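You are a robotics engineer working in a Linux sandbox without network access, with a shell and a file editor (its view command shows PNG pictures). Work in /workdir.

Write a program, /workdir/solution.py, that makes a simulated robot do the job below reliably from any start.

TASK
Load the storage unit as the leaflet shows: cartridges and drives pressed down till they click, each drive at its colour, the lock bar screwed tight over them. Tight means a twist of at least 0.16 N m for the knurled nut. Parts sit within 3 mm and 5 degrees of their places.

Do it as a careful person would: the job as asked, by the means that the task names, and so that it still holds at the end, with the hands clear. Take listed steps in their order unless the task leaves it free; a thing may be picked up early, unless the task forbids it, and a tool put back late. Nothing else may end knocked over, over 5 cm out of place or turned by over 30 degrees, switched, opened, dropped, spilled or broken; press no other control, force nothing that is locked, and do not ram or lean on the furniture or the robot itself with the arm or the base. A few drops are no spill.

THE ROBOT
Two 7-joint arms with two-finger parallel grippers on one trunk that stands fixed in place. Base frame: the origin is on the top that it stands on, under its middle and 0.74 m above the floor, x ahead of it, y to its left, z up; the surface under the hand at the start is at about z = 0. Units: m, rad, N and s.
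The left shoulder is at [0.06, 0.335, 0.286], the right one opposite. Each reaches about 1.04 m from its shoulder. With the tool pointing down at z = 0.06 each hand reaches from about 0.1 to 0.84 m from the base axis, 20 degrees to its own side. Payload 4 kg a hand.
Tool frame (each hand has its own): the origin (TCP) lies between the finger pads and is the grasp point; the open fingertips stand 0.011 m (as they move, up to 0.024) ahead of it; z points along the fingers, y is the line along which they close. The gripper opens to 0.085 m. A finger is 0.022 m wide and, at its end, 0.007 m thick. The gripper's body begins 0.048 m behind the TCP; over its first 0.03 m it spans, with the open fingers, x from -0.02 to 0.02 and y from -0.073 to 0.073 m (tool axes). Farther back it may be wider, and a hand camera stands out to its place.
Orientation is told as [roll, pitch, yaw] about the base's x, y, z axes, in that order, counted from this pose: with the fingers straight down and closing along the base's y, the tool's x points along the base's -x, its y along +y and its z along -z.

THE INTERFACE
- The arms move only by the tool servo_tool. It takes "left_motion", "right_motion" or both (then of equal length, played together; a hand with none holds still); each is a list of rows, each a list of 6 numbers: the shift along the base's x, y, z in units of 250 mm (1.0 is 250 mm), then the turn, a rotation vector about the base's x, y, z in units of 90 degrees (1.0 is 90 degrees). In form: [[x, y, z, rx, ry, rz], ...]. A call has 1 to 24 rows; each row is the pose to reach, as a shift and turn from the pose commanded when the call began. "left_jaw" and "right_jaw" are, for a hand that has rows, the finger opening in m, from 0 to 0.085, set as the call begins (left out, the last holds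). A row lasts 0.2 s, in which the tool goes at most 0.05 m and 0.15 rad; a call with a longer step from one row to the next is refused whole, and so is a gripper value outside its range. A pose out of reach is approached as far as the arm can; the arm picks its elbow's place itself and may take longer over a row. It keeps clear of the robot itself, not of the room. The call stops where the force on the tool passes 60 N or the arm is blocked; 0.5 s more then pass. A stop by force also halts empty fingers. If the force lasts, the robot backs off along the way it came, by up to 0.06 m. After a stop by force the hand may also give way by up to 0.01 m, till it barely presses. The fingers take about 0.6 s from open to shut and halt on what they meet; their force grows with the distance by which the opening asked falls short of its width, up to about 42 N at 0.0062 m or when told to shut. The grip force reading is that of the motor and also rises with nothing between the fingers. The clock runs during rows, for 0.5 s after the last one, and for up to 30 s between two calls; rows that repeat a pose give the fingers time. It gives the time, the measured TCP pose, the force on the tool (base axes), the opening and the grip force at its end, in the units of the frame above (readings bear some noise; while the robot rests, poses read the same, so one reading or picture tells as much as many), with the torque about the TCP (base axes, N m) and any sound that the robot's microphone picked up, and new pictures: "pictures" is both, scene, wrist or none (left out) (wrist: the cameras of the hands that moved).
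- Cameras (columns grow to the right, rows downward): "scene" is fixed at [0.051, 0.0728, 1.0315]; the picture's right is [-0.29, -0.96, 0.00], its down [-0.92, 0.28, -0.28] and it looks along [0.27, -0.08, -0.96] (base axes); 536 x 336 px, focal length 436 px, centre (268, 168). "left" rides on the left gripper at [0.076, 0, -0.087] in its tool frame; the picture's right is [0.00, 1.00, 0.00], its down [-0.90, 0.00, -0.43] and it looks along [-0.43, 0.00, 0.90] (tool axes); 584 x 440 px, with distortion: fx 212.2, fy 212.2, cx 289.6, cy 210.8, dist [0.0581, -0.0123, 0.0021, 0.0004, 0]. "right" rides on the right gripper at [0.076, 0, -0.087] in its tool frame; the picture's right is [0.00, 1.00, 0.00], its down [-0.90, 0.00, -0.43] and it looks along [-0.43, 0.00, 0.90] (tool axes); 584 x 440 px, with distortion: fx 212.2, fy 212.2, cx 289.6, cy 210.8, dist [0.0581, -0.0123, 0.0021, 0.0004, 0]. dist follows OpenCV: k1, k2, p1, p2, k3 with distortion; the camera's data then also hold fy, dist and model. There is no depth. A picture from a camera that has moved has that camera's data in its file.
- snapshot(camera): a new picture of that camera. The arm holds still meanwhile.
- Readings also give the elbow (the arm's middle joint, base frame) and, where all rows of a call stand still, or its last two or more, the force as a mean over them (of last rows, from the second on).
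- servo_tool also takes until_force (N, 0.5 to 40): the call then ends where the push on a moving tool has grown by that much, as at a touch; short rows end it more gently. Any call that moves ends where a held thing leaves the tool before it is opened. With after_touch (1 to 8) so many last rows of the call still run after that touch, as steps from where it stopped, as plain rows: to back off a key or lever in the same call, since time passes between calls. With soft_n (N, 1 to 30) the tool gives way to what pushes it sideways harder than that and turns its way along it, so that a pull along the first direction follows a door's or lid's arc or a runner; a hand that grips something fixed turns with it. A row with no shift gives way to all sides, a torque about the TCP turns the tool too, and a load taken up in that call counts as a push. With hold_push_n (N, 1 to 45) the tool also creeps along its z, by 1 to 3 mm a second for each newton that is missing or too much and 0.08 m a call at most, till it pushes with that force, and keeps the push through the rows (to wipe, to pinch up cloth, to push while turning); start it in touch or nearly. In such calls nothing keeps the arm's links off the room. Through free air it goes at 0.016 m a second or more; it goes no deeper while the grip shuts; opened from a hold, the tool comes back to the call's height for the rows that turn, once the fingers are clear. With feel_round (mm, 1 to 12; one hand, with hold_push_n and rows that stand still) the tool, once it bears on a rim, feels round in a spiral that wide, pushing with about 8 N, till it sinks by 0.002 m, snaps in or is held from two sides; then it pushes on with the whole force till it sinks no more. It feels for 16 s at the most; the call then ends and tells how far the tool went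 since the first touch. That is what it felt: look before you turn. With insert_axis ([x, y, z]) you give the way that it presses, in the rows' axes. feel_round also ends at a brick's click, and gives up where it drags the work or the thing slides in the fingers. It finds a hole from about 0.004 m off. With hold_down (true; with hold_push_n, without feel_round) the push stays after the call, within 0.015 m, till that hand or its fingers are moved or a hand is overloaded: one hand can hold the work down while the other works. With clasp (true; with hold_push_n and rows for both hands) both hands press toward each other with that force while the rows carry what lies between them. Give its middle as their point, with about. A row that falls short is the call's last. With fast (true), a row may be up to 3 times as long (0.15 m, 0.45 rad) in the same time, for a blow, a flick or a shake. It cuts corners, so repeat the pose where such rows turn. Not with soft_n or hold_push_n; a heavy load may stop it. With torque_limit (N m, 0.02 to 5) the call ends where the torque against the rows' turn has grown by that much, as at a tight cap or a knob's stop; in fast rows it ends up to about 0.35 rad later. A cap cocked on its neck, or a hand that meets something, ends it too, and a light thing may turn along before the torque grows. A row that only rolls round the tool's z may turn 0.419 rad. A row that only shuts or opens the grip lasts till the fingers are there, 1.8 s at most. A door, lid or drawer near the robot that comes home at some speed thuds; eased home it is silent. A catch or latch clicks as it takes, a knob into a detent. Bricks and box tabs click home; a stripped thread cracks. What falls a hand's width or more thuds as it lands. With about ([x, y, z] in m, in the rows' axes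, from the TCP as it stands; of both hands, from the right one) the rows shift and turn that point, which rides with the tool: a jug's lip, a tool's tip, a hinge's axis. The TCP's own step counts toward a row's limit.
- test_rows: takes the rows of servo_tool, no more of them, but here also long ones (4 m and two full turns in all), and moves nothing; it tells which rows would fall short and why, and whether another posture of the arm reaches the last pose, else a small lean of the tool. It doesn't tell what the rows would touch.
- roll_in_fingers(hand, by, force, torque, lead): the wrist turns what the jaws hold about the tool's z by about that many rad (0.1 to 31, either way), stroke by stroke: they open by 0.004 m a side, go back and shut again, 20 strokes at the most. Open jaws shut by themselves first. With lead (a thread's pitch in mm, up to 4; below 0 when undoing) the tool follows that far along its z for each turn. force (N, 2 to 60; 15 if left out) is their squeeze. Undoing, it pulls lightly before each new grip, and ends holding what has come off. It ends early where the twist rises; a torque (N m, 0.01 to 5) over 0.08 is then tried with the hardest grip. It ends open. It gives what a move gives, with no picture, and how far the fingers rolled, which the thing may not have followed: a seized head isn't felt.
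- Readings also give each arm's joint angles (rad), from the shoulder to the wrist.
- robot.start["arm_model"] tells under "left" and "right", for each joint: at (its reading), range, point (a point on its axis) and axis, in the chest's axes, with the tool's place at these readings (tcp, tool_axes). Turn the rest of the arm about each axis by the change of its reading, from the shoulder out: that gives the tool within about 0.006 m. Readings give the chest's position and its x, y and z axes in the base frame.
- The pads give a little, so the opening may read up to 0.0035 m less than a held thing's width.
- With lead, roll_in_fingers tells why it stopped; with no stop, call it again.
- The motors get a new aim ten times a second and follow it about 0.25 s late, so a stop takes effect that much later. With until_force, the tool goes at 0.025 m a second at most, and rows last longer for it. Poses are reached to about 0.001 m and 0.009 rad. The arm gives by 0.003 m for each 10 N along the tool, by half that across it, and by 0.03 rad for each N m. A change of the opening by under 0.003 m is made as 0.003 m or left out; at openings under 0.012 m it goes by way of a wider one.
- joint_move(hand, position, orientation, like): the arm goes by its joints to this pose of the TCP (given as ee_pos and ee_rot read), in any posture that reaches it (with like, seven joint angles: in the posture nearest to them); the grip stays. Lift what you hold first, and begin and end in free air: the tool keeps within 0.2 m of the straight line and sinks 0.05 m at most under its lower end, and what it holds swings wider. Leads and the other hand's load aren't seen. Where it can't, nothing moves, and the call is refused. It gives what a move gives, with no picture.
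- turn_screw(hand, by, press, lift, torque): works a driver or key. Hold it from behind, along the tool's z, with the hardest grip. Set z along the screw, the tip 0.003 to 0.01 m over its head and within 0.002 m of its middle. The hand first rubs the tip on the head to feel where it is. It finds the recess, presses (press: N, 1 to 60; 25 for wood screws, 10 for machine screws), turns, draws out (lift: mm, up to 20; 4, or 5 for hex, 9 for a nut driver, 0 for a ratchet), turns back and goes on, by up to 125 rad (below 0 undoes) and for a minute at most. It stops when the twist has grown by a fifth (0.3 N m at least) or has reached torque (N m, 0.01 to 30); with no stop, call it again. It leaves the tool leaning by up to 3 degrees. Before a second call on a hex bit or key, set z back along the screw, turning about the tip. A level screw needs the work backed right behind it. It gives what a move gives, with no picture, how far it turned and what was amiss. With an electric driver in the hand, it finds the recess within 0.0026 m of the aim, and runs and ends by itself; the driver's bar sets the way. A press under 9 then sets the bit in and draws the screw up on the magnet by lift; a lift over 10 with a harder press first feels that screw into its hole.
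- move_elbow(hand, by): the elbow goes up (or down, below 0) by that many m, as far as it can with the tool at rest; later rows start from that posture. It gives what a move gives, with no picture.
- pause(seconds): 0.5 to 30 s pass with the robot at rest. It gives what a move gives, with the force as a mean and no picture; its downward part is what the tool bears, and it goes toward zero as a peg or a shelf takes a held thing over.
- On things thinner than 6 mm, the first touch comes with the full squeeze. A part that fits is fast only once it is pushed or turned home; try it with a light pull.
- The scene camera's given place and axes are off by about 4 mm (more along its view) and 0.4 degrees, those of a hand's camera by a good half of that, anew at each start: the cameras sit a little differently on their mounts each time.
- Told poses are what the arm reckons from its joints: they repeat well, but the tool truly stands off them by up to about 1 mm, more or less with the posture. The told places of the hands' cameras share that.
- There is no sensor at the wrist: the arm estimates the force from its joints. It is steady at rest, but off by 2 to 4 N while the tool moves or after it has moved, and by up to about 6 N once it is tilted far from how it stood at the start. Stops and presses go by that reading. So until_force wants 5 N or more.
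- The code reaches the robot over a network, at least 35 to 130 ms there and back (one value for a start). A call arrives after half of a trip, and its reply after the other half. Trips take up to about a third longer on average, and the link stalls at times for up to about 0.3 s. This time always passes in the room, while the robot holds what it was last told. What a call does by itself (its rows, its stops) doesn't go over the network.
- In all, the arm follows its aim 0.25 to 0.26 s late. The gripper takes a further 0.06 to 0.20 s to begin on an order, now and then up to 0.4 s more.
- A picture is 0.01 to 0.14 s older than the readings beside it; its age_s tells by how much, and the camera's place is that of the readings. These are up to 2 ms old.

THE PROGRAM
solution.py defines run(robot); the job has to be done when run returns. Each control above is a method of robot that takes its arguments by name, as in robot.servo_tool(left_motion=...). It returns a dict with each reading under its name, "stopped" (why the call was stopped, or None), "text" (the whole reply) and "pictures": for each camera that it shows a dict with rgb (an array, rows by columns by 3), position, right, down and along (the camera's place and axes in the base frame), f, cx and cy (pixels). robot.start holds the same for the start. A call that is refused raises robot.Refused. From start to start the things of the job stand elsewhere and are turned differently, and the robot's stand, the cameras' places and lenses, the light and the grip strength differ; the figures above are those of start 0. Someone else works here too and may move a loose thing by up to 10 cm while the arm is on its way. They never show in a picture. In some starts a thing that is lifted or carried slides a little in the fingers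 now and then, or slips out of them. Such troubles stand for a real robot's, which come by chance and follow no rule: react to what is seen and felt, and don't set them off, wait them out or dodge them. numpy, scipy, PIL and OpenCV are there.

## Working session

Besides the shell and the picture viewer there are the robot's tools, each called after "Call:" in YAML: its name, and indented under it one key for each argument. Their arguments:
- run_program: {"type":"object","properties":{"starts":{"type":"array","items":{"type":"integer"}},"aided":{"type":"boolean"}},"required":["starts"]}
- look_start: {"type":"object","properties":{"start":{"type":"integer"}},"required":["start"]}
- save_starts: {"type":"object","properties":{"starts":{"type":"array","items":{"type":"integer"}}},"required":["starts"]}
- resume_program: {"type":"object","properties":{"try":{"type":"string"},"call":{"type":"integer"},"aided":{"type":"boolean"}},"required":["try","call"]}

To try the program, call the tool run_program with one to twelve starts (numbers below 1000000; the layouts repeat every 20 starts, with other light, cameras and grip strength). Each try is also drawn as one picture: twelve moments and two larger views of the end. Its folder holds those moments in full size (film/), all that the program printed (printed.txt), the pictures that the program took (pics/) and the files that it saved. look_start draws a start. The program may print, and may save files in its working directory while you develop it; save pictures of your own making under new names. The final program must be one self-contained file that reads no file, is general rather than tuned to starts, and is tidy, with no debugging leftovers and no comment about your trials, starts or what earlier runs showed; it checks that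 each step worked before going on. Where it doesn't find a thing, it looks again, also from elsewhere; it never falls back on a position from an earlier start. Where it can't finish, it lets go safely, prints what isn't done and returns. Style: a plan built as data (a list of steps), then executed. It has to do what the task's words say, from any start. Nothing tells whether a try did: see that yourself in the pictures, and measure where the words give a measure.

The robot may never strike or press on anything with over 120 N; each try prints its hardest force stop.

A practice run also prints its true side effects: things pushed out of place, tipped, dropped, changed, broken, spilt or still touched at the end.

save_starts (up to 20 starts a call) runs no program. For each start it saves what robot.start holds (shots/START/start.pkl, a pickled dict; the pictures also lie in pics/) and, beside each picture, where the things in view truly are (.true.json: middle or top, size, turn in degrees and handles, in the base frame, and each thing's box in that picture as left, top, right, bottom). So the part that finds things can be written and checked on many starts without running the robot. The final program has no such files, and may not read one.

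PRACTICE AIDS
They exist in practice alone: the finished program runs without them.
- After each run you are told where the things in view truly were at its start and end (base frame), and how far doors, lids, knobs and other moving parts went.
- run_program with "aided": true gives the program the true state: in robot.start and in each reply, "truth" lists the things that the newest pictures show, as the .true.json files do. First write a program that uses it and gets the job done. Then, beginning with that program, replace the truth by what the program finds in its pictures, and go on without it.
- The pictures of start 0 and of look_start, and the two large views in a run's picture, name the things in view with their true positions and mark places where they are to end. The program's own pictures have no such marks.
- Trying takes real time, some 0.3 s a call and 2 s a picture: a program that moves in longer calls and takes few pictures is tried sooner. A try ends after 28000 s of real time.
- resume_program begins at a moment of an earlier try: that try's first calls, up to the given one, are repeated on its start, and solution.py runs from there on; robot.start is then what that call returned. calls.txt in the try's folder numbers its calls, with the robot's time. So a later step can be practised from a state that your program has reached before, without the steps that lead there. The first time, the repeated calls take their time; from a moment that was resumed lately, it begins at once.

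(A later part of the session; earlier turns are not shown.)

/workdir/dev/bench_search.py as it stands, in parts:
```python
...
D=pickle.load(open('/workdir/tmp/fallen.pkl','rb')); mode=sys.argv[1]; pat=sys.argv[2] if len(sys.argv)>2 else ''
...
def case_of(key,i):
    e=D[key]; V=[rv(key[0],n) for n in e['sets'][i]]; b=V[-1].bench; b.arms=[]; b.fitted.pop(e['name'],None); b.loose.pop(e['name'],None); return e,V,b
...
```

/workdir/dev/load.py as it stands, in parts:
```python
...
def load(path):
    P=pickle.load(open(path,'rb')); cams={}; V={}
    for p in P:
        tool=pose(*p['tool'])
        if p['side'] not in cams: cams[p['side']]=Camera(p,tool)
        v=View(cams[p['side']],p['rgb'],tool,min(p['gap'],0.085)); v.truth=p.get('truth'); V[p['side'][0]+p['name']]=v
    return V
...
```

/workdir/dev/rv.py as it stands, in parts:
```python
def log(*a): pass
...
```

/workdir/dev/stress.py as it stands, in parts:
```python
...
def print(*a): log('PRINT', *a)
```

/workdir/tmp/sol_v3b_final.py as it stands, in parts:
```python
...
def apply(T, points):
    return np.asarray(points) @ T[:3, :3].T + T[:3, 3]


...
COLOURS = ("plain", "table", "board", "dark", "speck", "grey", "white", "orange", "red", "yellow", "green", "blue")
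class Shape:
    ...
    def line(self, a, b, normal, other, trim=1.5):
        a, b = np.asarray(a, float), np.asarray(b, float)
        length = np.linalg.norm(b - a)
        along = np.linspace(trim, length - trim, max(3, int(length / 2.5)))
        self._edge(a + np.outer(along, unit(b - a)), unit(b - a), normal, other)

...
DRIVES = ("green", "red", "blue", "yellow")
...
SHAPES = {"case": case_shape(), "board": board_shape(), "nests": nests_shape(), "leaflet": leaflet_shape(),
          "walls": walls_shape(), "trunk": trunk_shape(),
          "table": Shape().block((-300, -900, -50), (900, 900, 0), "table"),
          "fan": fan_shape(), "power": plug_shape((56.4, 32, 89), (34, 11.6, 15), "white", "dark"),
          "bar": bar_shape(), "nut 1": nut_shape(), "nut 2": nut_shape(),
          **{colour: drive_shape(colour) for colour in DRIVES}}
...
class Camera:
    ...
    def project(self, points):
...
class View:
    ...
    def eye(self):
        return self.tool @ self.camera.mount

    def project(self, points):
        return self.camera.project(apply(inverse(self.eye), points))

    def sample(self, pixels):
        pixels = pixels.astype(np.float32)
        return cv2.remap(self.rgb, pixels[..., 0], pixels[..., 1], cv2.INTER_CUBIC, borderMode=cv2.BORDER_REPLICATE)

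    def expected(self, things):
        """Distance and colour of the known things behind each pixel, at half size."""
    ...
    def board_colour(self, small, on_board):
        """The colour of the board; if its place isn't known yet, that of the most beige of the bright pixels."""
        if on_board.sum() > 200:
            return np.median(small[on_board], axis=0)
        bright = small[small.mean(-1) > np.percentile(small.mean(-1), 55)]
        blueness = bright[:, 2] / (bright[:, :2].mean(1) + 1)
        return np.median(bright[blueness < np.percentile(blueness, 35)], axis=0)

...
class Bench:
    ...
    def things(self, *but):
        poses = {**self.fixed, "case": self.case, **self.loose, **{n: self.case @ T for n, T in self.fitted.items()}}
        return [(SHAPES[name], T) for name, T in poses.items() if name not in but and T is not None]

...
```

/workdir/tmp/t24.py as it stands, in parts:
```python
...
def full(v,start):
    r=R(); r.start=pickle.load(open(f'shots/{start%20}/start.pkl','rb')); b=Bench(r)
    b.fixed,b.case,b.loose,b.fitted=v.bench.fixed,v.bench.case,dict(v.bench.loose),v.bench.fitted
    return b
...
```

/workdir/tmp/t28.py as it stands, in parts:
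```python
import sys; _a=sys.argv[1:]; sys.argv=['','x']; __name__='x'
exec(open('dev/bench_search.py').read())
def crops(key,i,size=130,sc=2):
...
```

View /workdir/tmp/a.png

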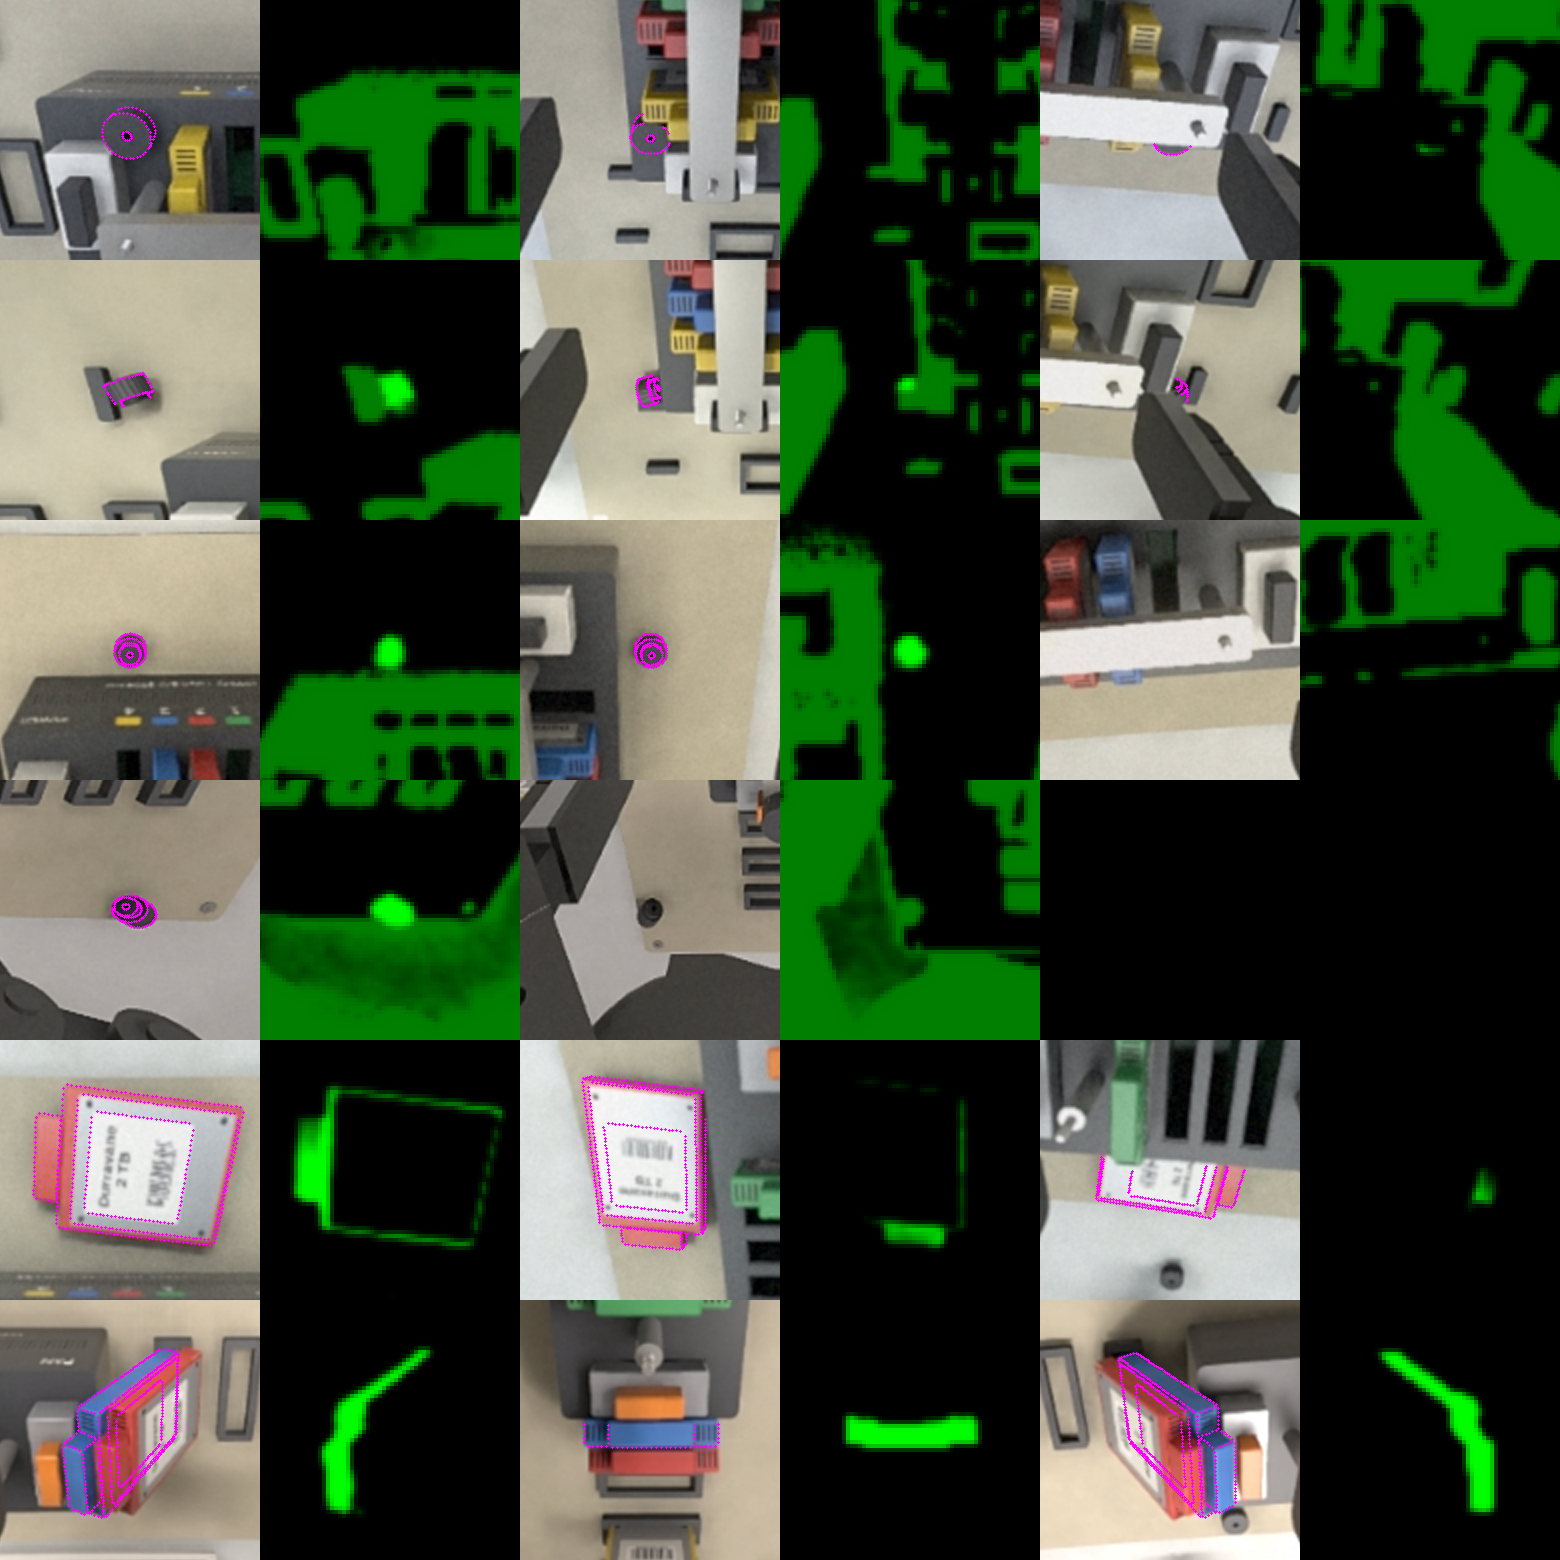

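```bash
cd /workdir && cat > tmp/t30.py <<'E'
import sys; sys.argv=['','x']; __name__='x'
exec(open('dev/bench_search.py').read())
from collections import defaultdict
S=defaultdict(list)
for key in sorted(D):
    if D[key]['sup']<0.78: continue
    e,V,b=case_of(key,min(1,len(D[key]['sets'])-1)); th=b.things()
    for v in V:
        depth,behind=v.expected(th); small=cv2.resize(v.rgb,depth.shape[::-1],interpolation=cv2.INTER_AREA)
        board=v.board_colour(small,behind==COLOURS.index('board')); L=np.log((small+8)/(board+8))
        sh=SHAPES[e['name']]; T=e['T']
        pts=apply(T,sh.skin[:,:3]); n=sh.skin[:,3:6]@T[:3,:3].T; d=v.eye[:3,3]-pts; dist=np.linalg.norm(d,axis=1); f=(n*d).sum(1)/dist
        px=v.project(pts); u,w=((px+.5)/2).astype(int).T; ok=(u>=0)&(w>=0)&(u<292)&(w<220)&(f>0.5); ok[ok]=dist[ok]<depth[w[ok],u[ok]]
        if e['name'] in DRIVES: ok&=~((np.abs(sh.skin[:,4])>.5)&(sh.skin[:,2]<0.101)&(sh.skin[:,7]>0))
        if not ok.any(): continue
        c=np.log((v.sample(px[None][:,ok])[0].clip(0)+8)/(board+8))
        for ci in set(sh.skin[ok,7].astype(int)): S[(e['name'][:3] if COLOURS[ci] in('plain','white','dark') else '')+COLOURS[ci]].append(c[sh.skin[ok,7]==ci][::2])
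        for nm in ('board','table','dark'):
            m=cv2.erode((behind==COLOURS.index(nm)).astype(np.uint8),np.ones((5,5)))>0
            S['bg'+nm].append(L[m][::200])
S={k:np.vstack(v) for k,v in S.items()}; pickle.dump(S,open('tmp/colstats2.pkl','wb'))
E
python3 tmp/t30.py && python3 - <<'E'
import pickle,numpy as np,cv2
S=pickle.load(open('/workdir/tmp/colstats2.pkl','rb'))
im=np.full((1000,1000,3),255,np.uint8)
col={'red':(0,0,220),'green':(0,160,0),'blue':(220,0,0),'yellow':(0,200,200),'orange':(0,120,255),'grey':(90,90,90),'bgboard':(200,0,200),'bgtable':(200,200,0),'bgdark':(0,0,0)}
for g in np.arange(-1.5,1.51,0.25):
    p=int(500+g*330); cv2.line(im,(p,0),(p,999),(225,)*3); cv2.line(im,(0,p),(999,p),(225,)*3); cv2.putText(im,'%.2f'%g,(p,12),0,0.4,(0,0,0)); cv2.putText(im,'%.2f'%-g,(0,p),0,0.4,(0,0,0))
for k,c in S.items():
    r,g,b=c.T; red=r-g; blue=b-(r+g)/2; li=c.mean(1)
    print(k,len(c),'red',np.percentile(red,[5,50,95]).round(2),'blue',np.percentile(blue,[5,50,95]).round(2),'light',np.percentile(li,[5,50,95]).round(2))
    if k in col:
        for x,y in list(zip(red,blue))[::max(1,len(c)//1500)]: cv2.circle(im,(int(500+x*330),int(500-y*330)),1,col[k],-1)
cv2.imwrite('/workdir/tmp/a.png',im)
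E
```

```text
bluplain 430 red [-0.29 -0.07 -0.03] blue [0.11 0.17 0.59] light [-0.75  0.03  0.46]
blue 328 red [-0.66 -0.49 -0.23] blue [0.58 0.86 1.  ] light [-1.22 -0.51  0.05]
bgboard 12708 red [-0.02 -0.    0.01] blue [-0.03 -0.    0.03] light [-0.43  0.01  0.21]
bgtable 13851 red [-0.08 -0.06 -0.04] blue [0.13 0.16 0.19] light [-0.25  0.24  0.49]
bgdark 2532 red [-0.32 -0.06 -0.01] blue [0.04 0.18 0.24] light [-2.32 -0.92 -0.37]
speck 435 red [-0.07 -0.04  0.02] blue [0.04 0.18 0.22] light [-1.64 -0.87 -0.31]
fanplain 399 red [-0.09 -0.07 -0.02] blue [0.07 0.2  0.23] light [-1.13 -0.5   0.08]
grey 1079 red [-0.09 -0.07  0.  ] blue [0.05 0.19 0.22] light [-0.74 -0.01  0.51]
orange 249 red [0.07 0.47 0.56] blue [-1.01 -0.64  0.05] light [-0.99 -0.26  0.11]
green 285 red [-0.88 -0.71 -0.4 ] blue [-0.07  0.01  0.07] light [-1.27 -0.72 -0.19]
greplain 265 red [-0.45 -0.05 -0.03] blue [0.05 0.13 0.19] light [-0.7  -0.21  0.28]
powdark 169 red [-0.08 -0.04 -0.  ] blue [0.11 0.17 0.21] light [-1.4  -0.82 -0.32]
powwhite 583 red [-0.06 -0.05 -0.02] blue [0.1  0.14 0.18] light [-0.4   0.36  0.52]
redplain 511 red [-0.07 -0.03  0.52] blue [-0.16  0.12  0.18] light [-0.89 -0.17  0.41]
red 295 red [0.53 0.89 1.09] blue [-0.57 -0.39 -0.15] light [-1.29 -0.72 -0.11]
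yellow 349 red [0.01 0.12 0.16] blue [-1.44 -1.   -0.46] light [-1.11 -0.23  0.19]
yelplain 550 red [-0.08 -0.05  0.07] blue [-0.4   0.16  0.24] light [-0.33  0.19  0.45]
barwhite 598 red [-0.06 -0.04 -0.02] blue [0.1  0.12 0.19] light [-0.18  0.31  0.57]
```

View /workdir/tmp/a.png

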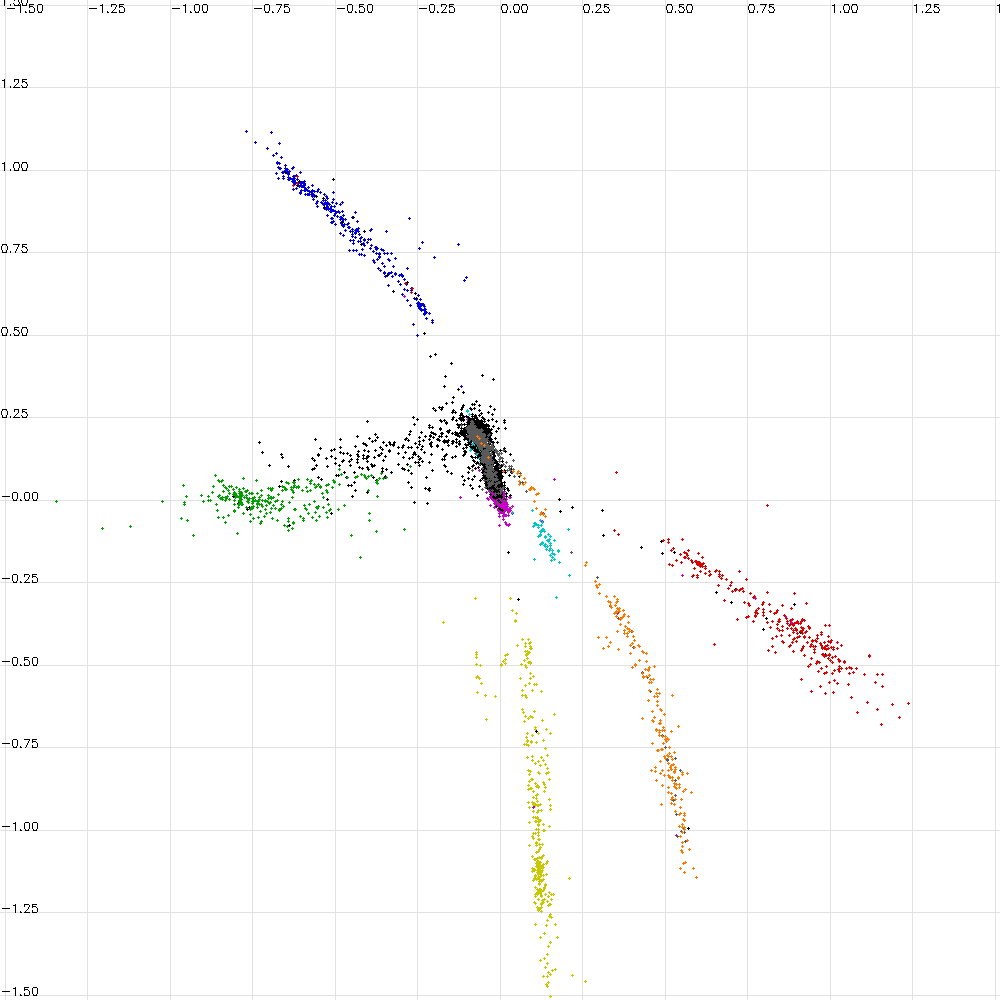

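```bash
cd /workdir && cp -r src tmp/src_v3b_copy 2>/dev/null; cat tmp/ed.py; cat tmp/t3.py; cat tmp/t21.py | head -30; grep -n "Colouring\|\.rays\|expected(\|board_colour\|\.colours(" -r src dev | grep -v "^src/c_vision"
```

```text
def edit(p,*pairs):
    s=open(p).read()
    for a,b in pairs:
        assert s.count(a)==1,(p,a,s.count(a))
        s=s.replace(a,b)
    open(p,'w').write(s)
def between(p,a,b):
    s=open(p).read(); i=s.index(a); return s[i:s.index(b,i)] if b else s[i:]
exec(open('dev/load.py').read())
ref=pickle.load(open('tmp/ref.pkl','rb'))
def spots_for(things,step=0.007):
    g=np.stack(np.meshgrid(np.arange(0.08,0.56,step),np.arange(-0.6,0.5,step),[0.0]),-1).reshape(-1,3)
    g[:,2]=floor_under(g,things); return g[g[:,2]<0.16]
for s in (map(int,sys.argv[1].split(',')) if len(sys.argv)>1 else STARTS):
    V,case,things=calibrated(s); spots=spots_for(things); line=f'{s}'; t0=time.time(); found={}
    order=[(c,('lA','lF')) for c in DRIVES]+[('fan',('rA','rB','rE')),('power',('rA','rB','rE')),('bar',('rA','rB','rE')),('nut 1',('rC','lC','lF')),('nut 2',('rC','lC','lF'))]
    for name,keys in order:
        T=search([V[k] for k in keys],SHAPES[name],things+list(found.values()),spots)
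        if T is None: line+=f' {name} NONE'
        else: found[name]=(SHAPES[name],T)
    for name,keys in order:
        if name not in found: continue
        sh,T=found.pop(name); r=refine([V[k] for k in keys],sh,T,things+list(found.values())); T=r.pose; found[name]=(sh,T)
        R=min((t for (k,n),t in ref.items() if k==s and n[:3]==name[:3]),key=lambda t:np.linalg.norm(apply(t,sh.middle)-apply(T,sh.middle)))
        line+=f' | {name[:3]} {np.linalg.norm(apply(R,sh.middle)-apply(T,sh.middle))*1e3:.1f} {apart(sh.like(T,R),R)[1]:.0f}d {r.support:.2f}{"" if r.flat else " L"}'
    print(line,f'{time.time()-t0:.0f}s',flush=True)
exec(open('/workdir/dev/rv.py').read())
RUNS=['010_start23','011_start20','011_start25','011_start28','011_start32']
def tr(v,key):
    t=[t for t in (v.truth['things'] if isinstance(v.truth,dict) else v.truth) if key in t['name']]
    return t[0] if t else None
R={}
for run in RUNS:
    for n in range(16,len(glob.glob(f'runs/{run}/v*.pkl'))+1):
        v=rv(run,n); c=tr(v,'case'); b=v.bench
        if not c or abs(v.tool[1,3]-c['centre'][1])>0.11 or abs(v.tool[0,3]-c['centre'][0])>0.03: continue
        held=[(SHAPES[v.part],v.held)] if v.part else []
        start=pose((c['centre'][0]+0.0007,c['centre'][1]-0.001,0),b.case[:3,:3]); side=np.sign(v.eye[1,3]-v.tool[1,3])
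        whole=SHAPES['case'].joined([(SHAPES[k],T[:3,3]) for k,T in b.fitted.items()])
        for key,sh,th,sl in (('old',SHAPES['case'],b.things('case'),8),('old1',SHAPES['case'],b.things('case'),0.5),('whole',whole,b.things('case',*b.fitted),8),('whole1',whole,b.things('case',*b.fitted),1)):
            T,sup=fit([v],sh,start,th+held,np.array([sl*MM,sl*MM,.3*MM,1e-5,1e-5,.15]))
            R.setdefault((key,min(len(b.fitted)//3,2)),[]).append([(T[0,3]-c['centre'][0])*1e3,side*(T[1,3]-c['centre'][1])*1e3,T[2,3]*1e3,heading(T),sup])
for k in sorted(R): E=np.array(R[k]); print(k,len(E),E.mean(0).round(2),E.std(0).round(2),'max',np.abs(E[:,:2]).max(0).round(1),'min sup',E[:,4].min().round(2))
dev/bench_search.py:19:            s=refine(V,sh,e['T'],th); c=Colouring(V,sh,th)(np.array([e['T']]))[0]; sunk=-clearance(sh.hull(),e['T'],th)[0]*1e3
```

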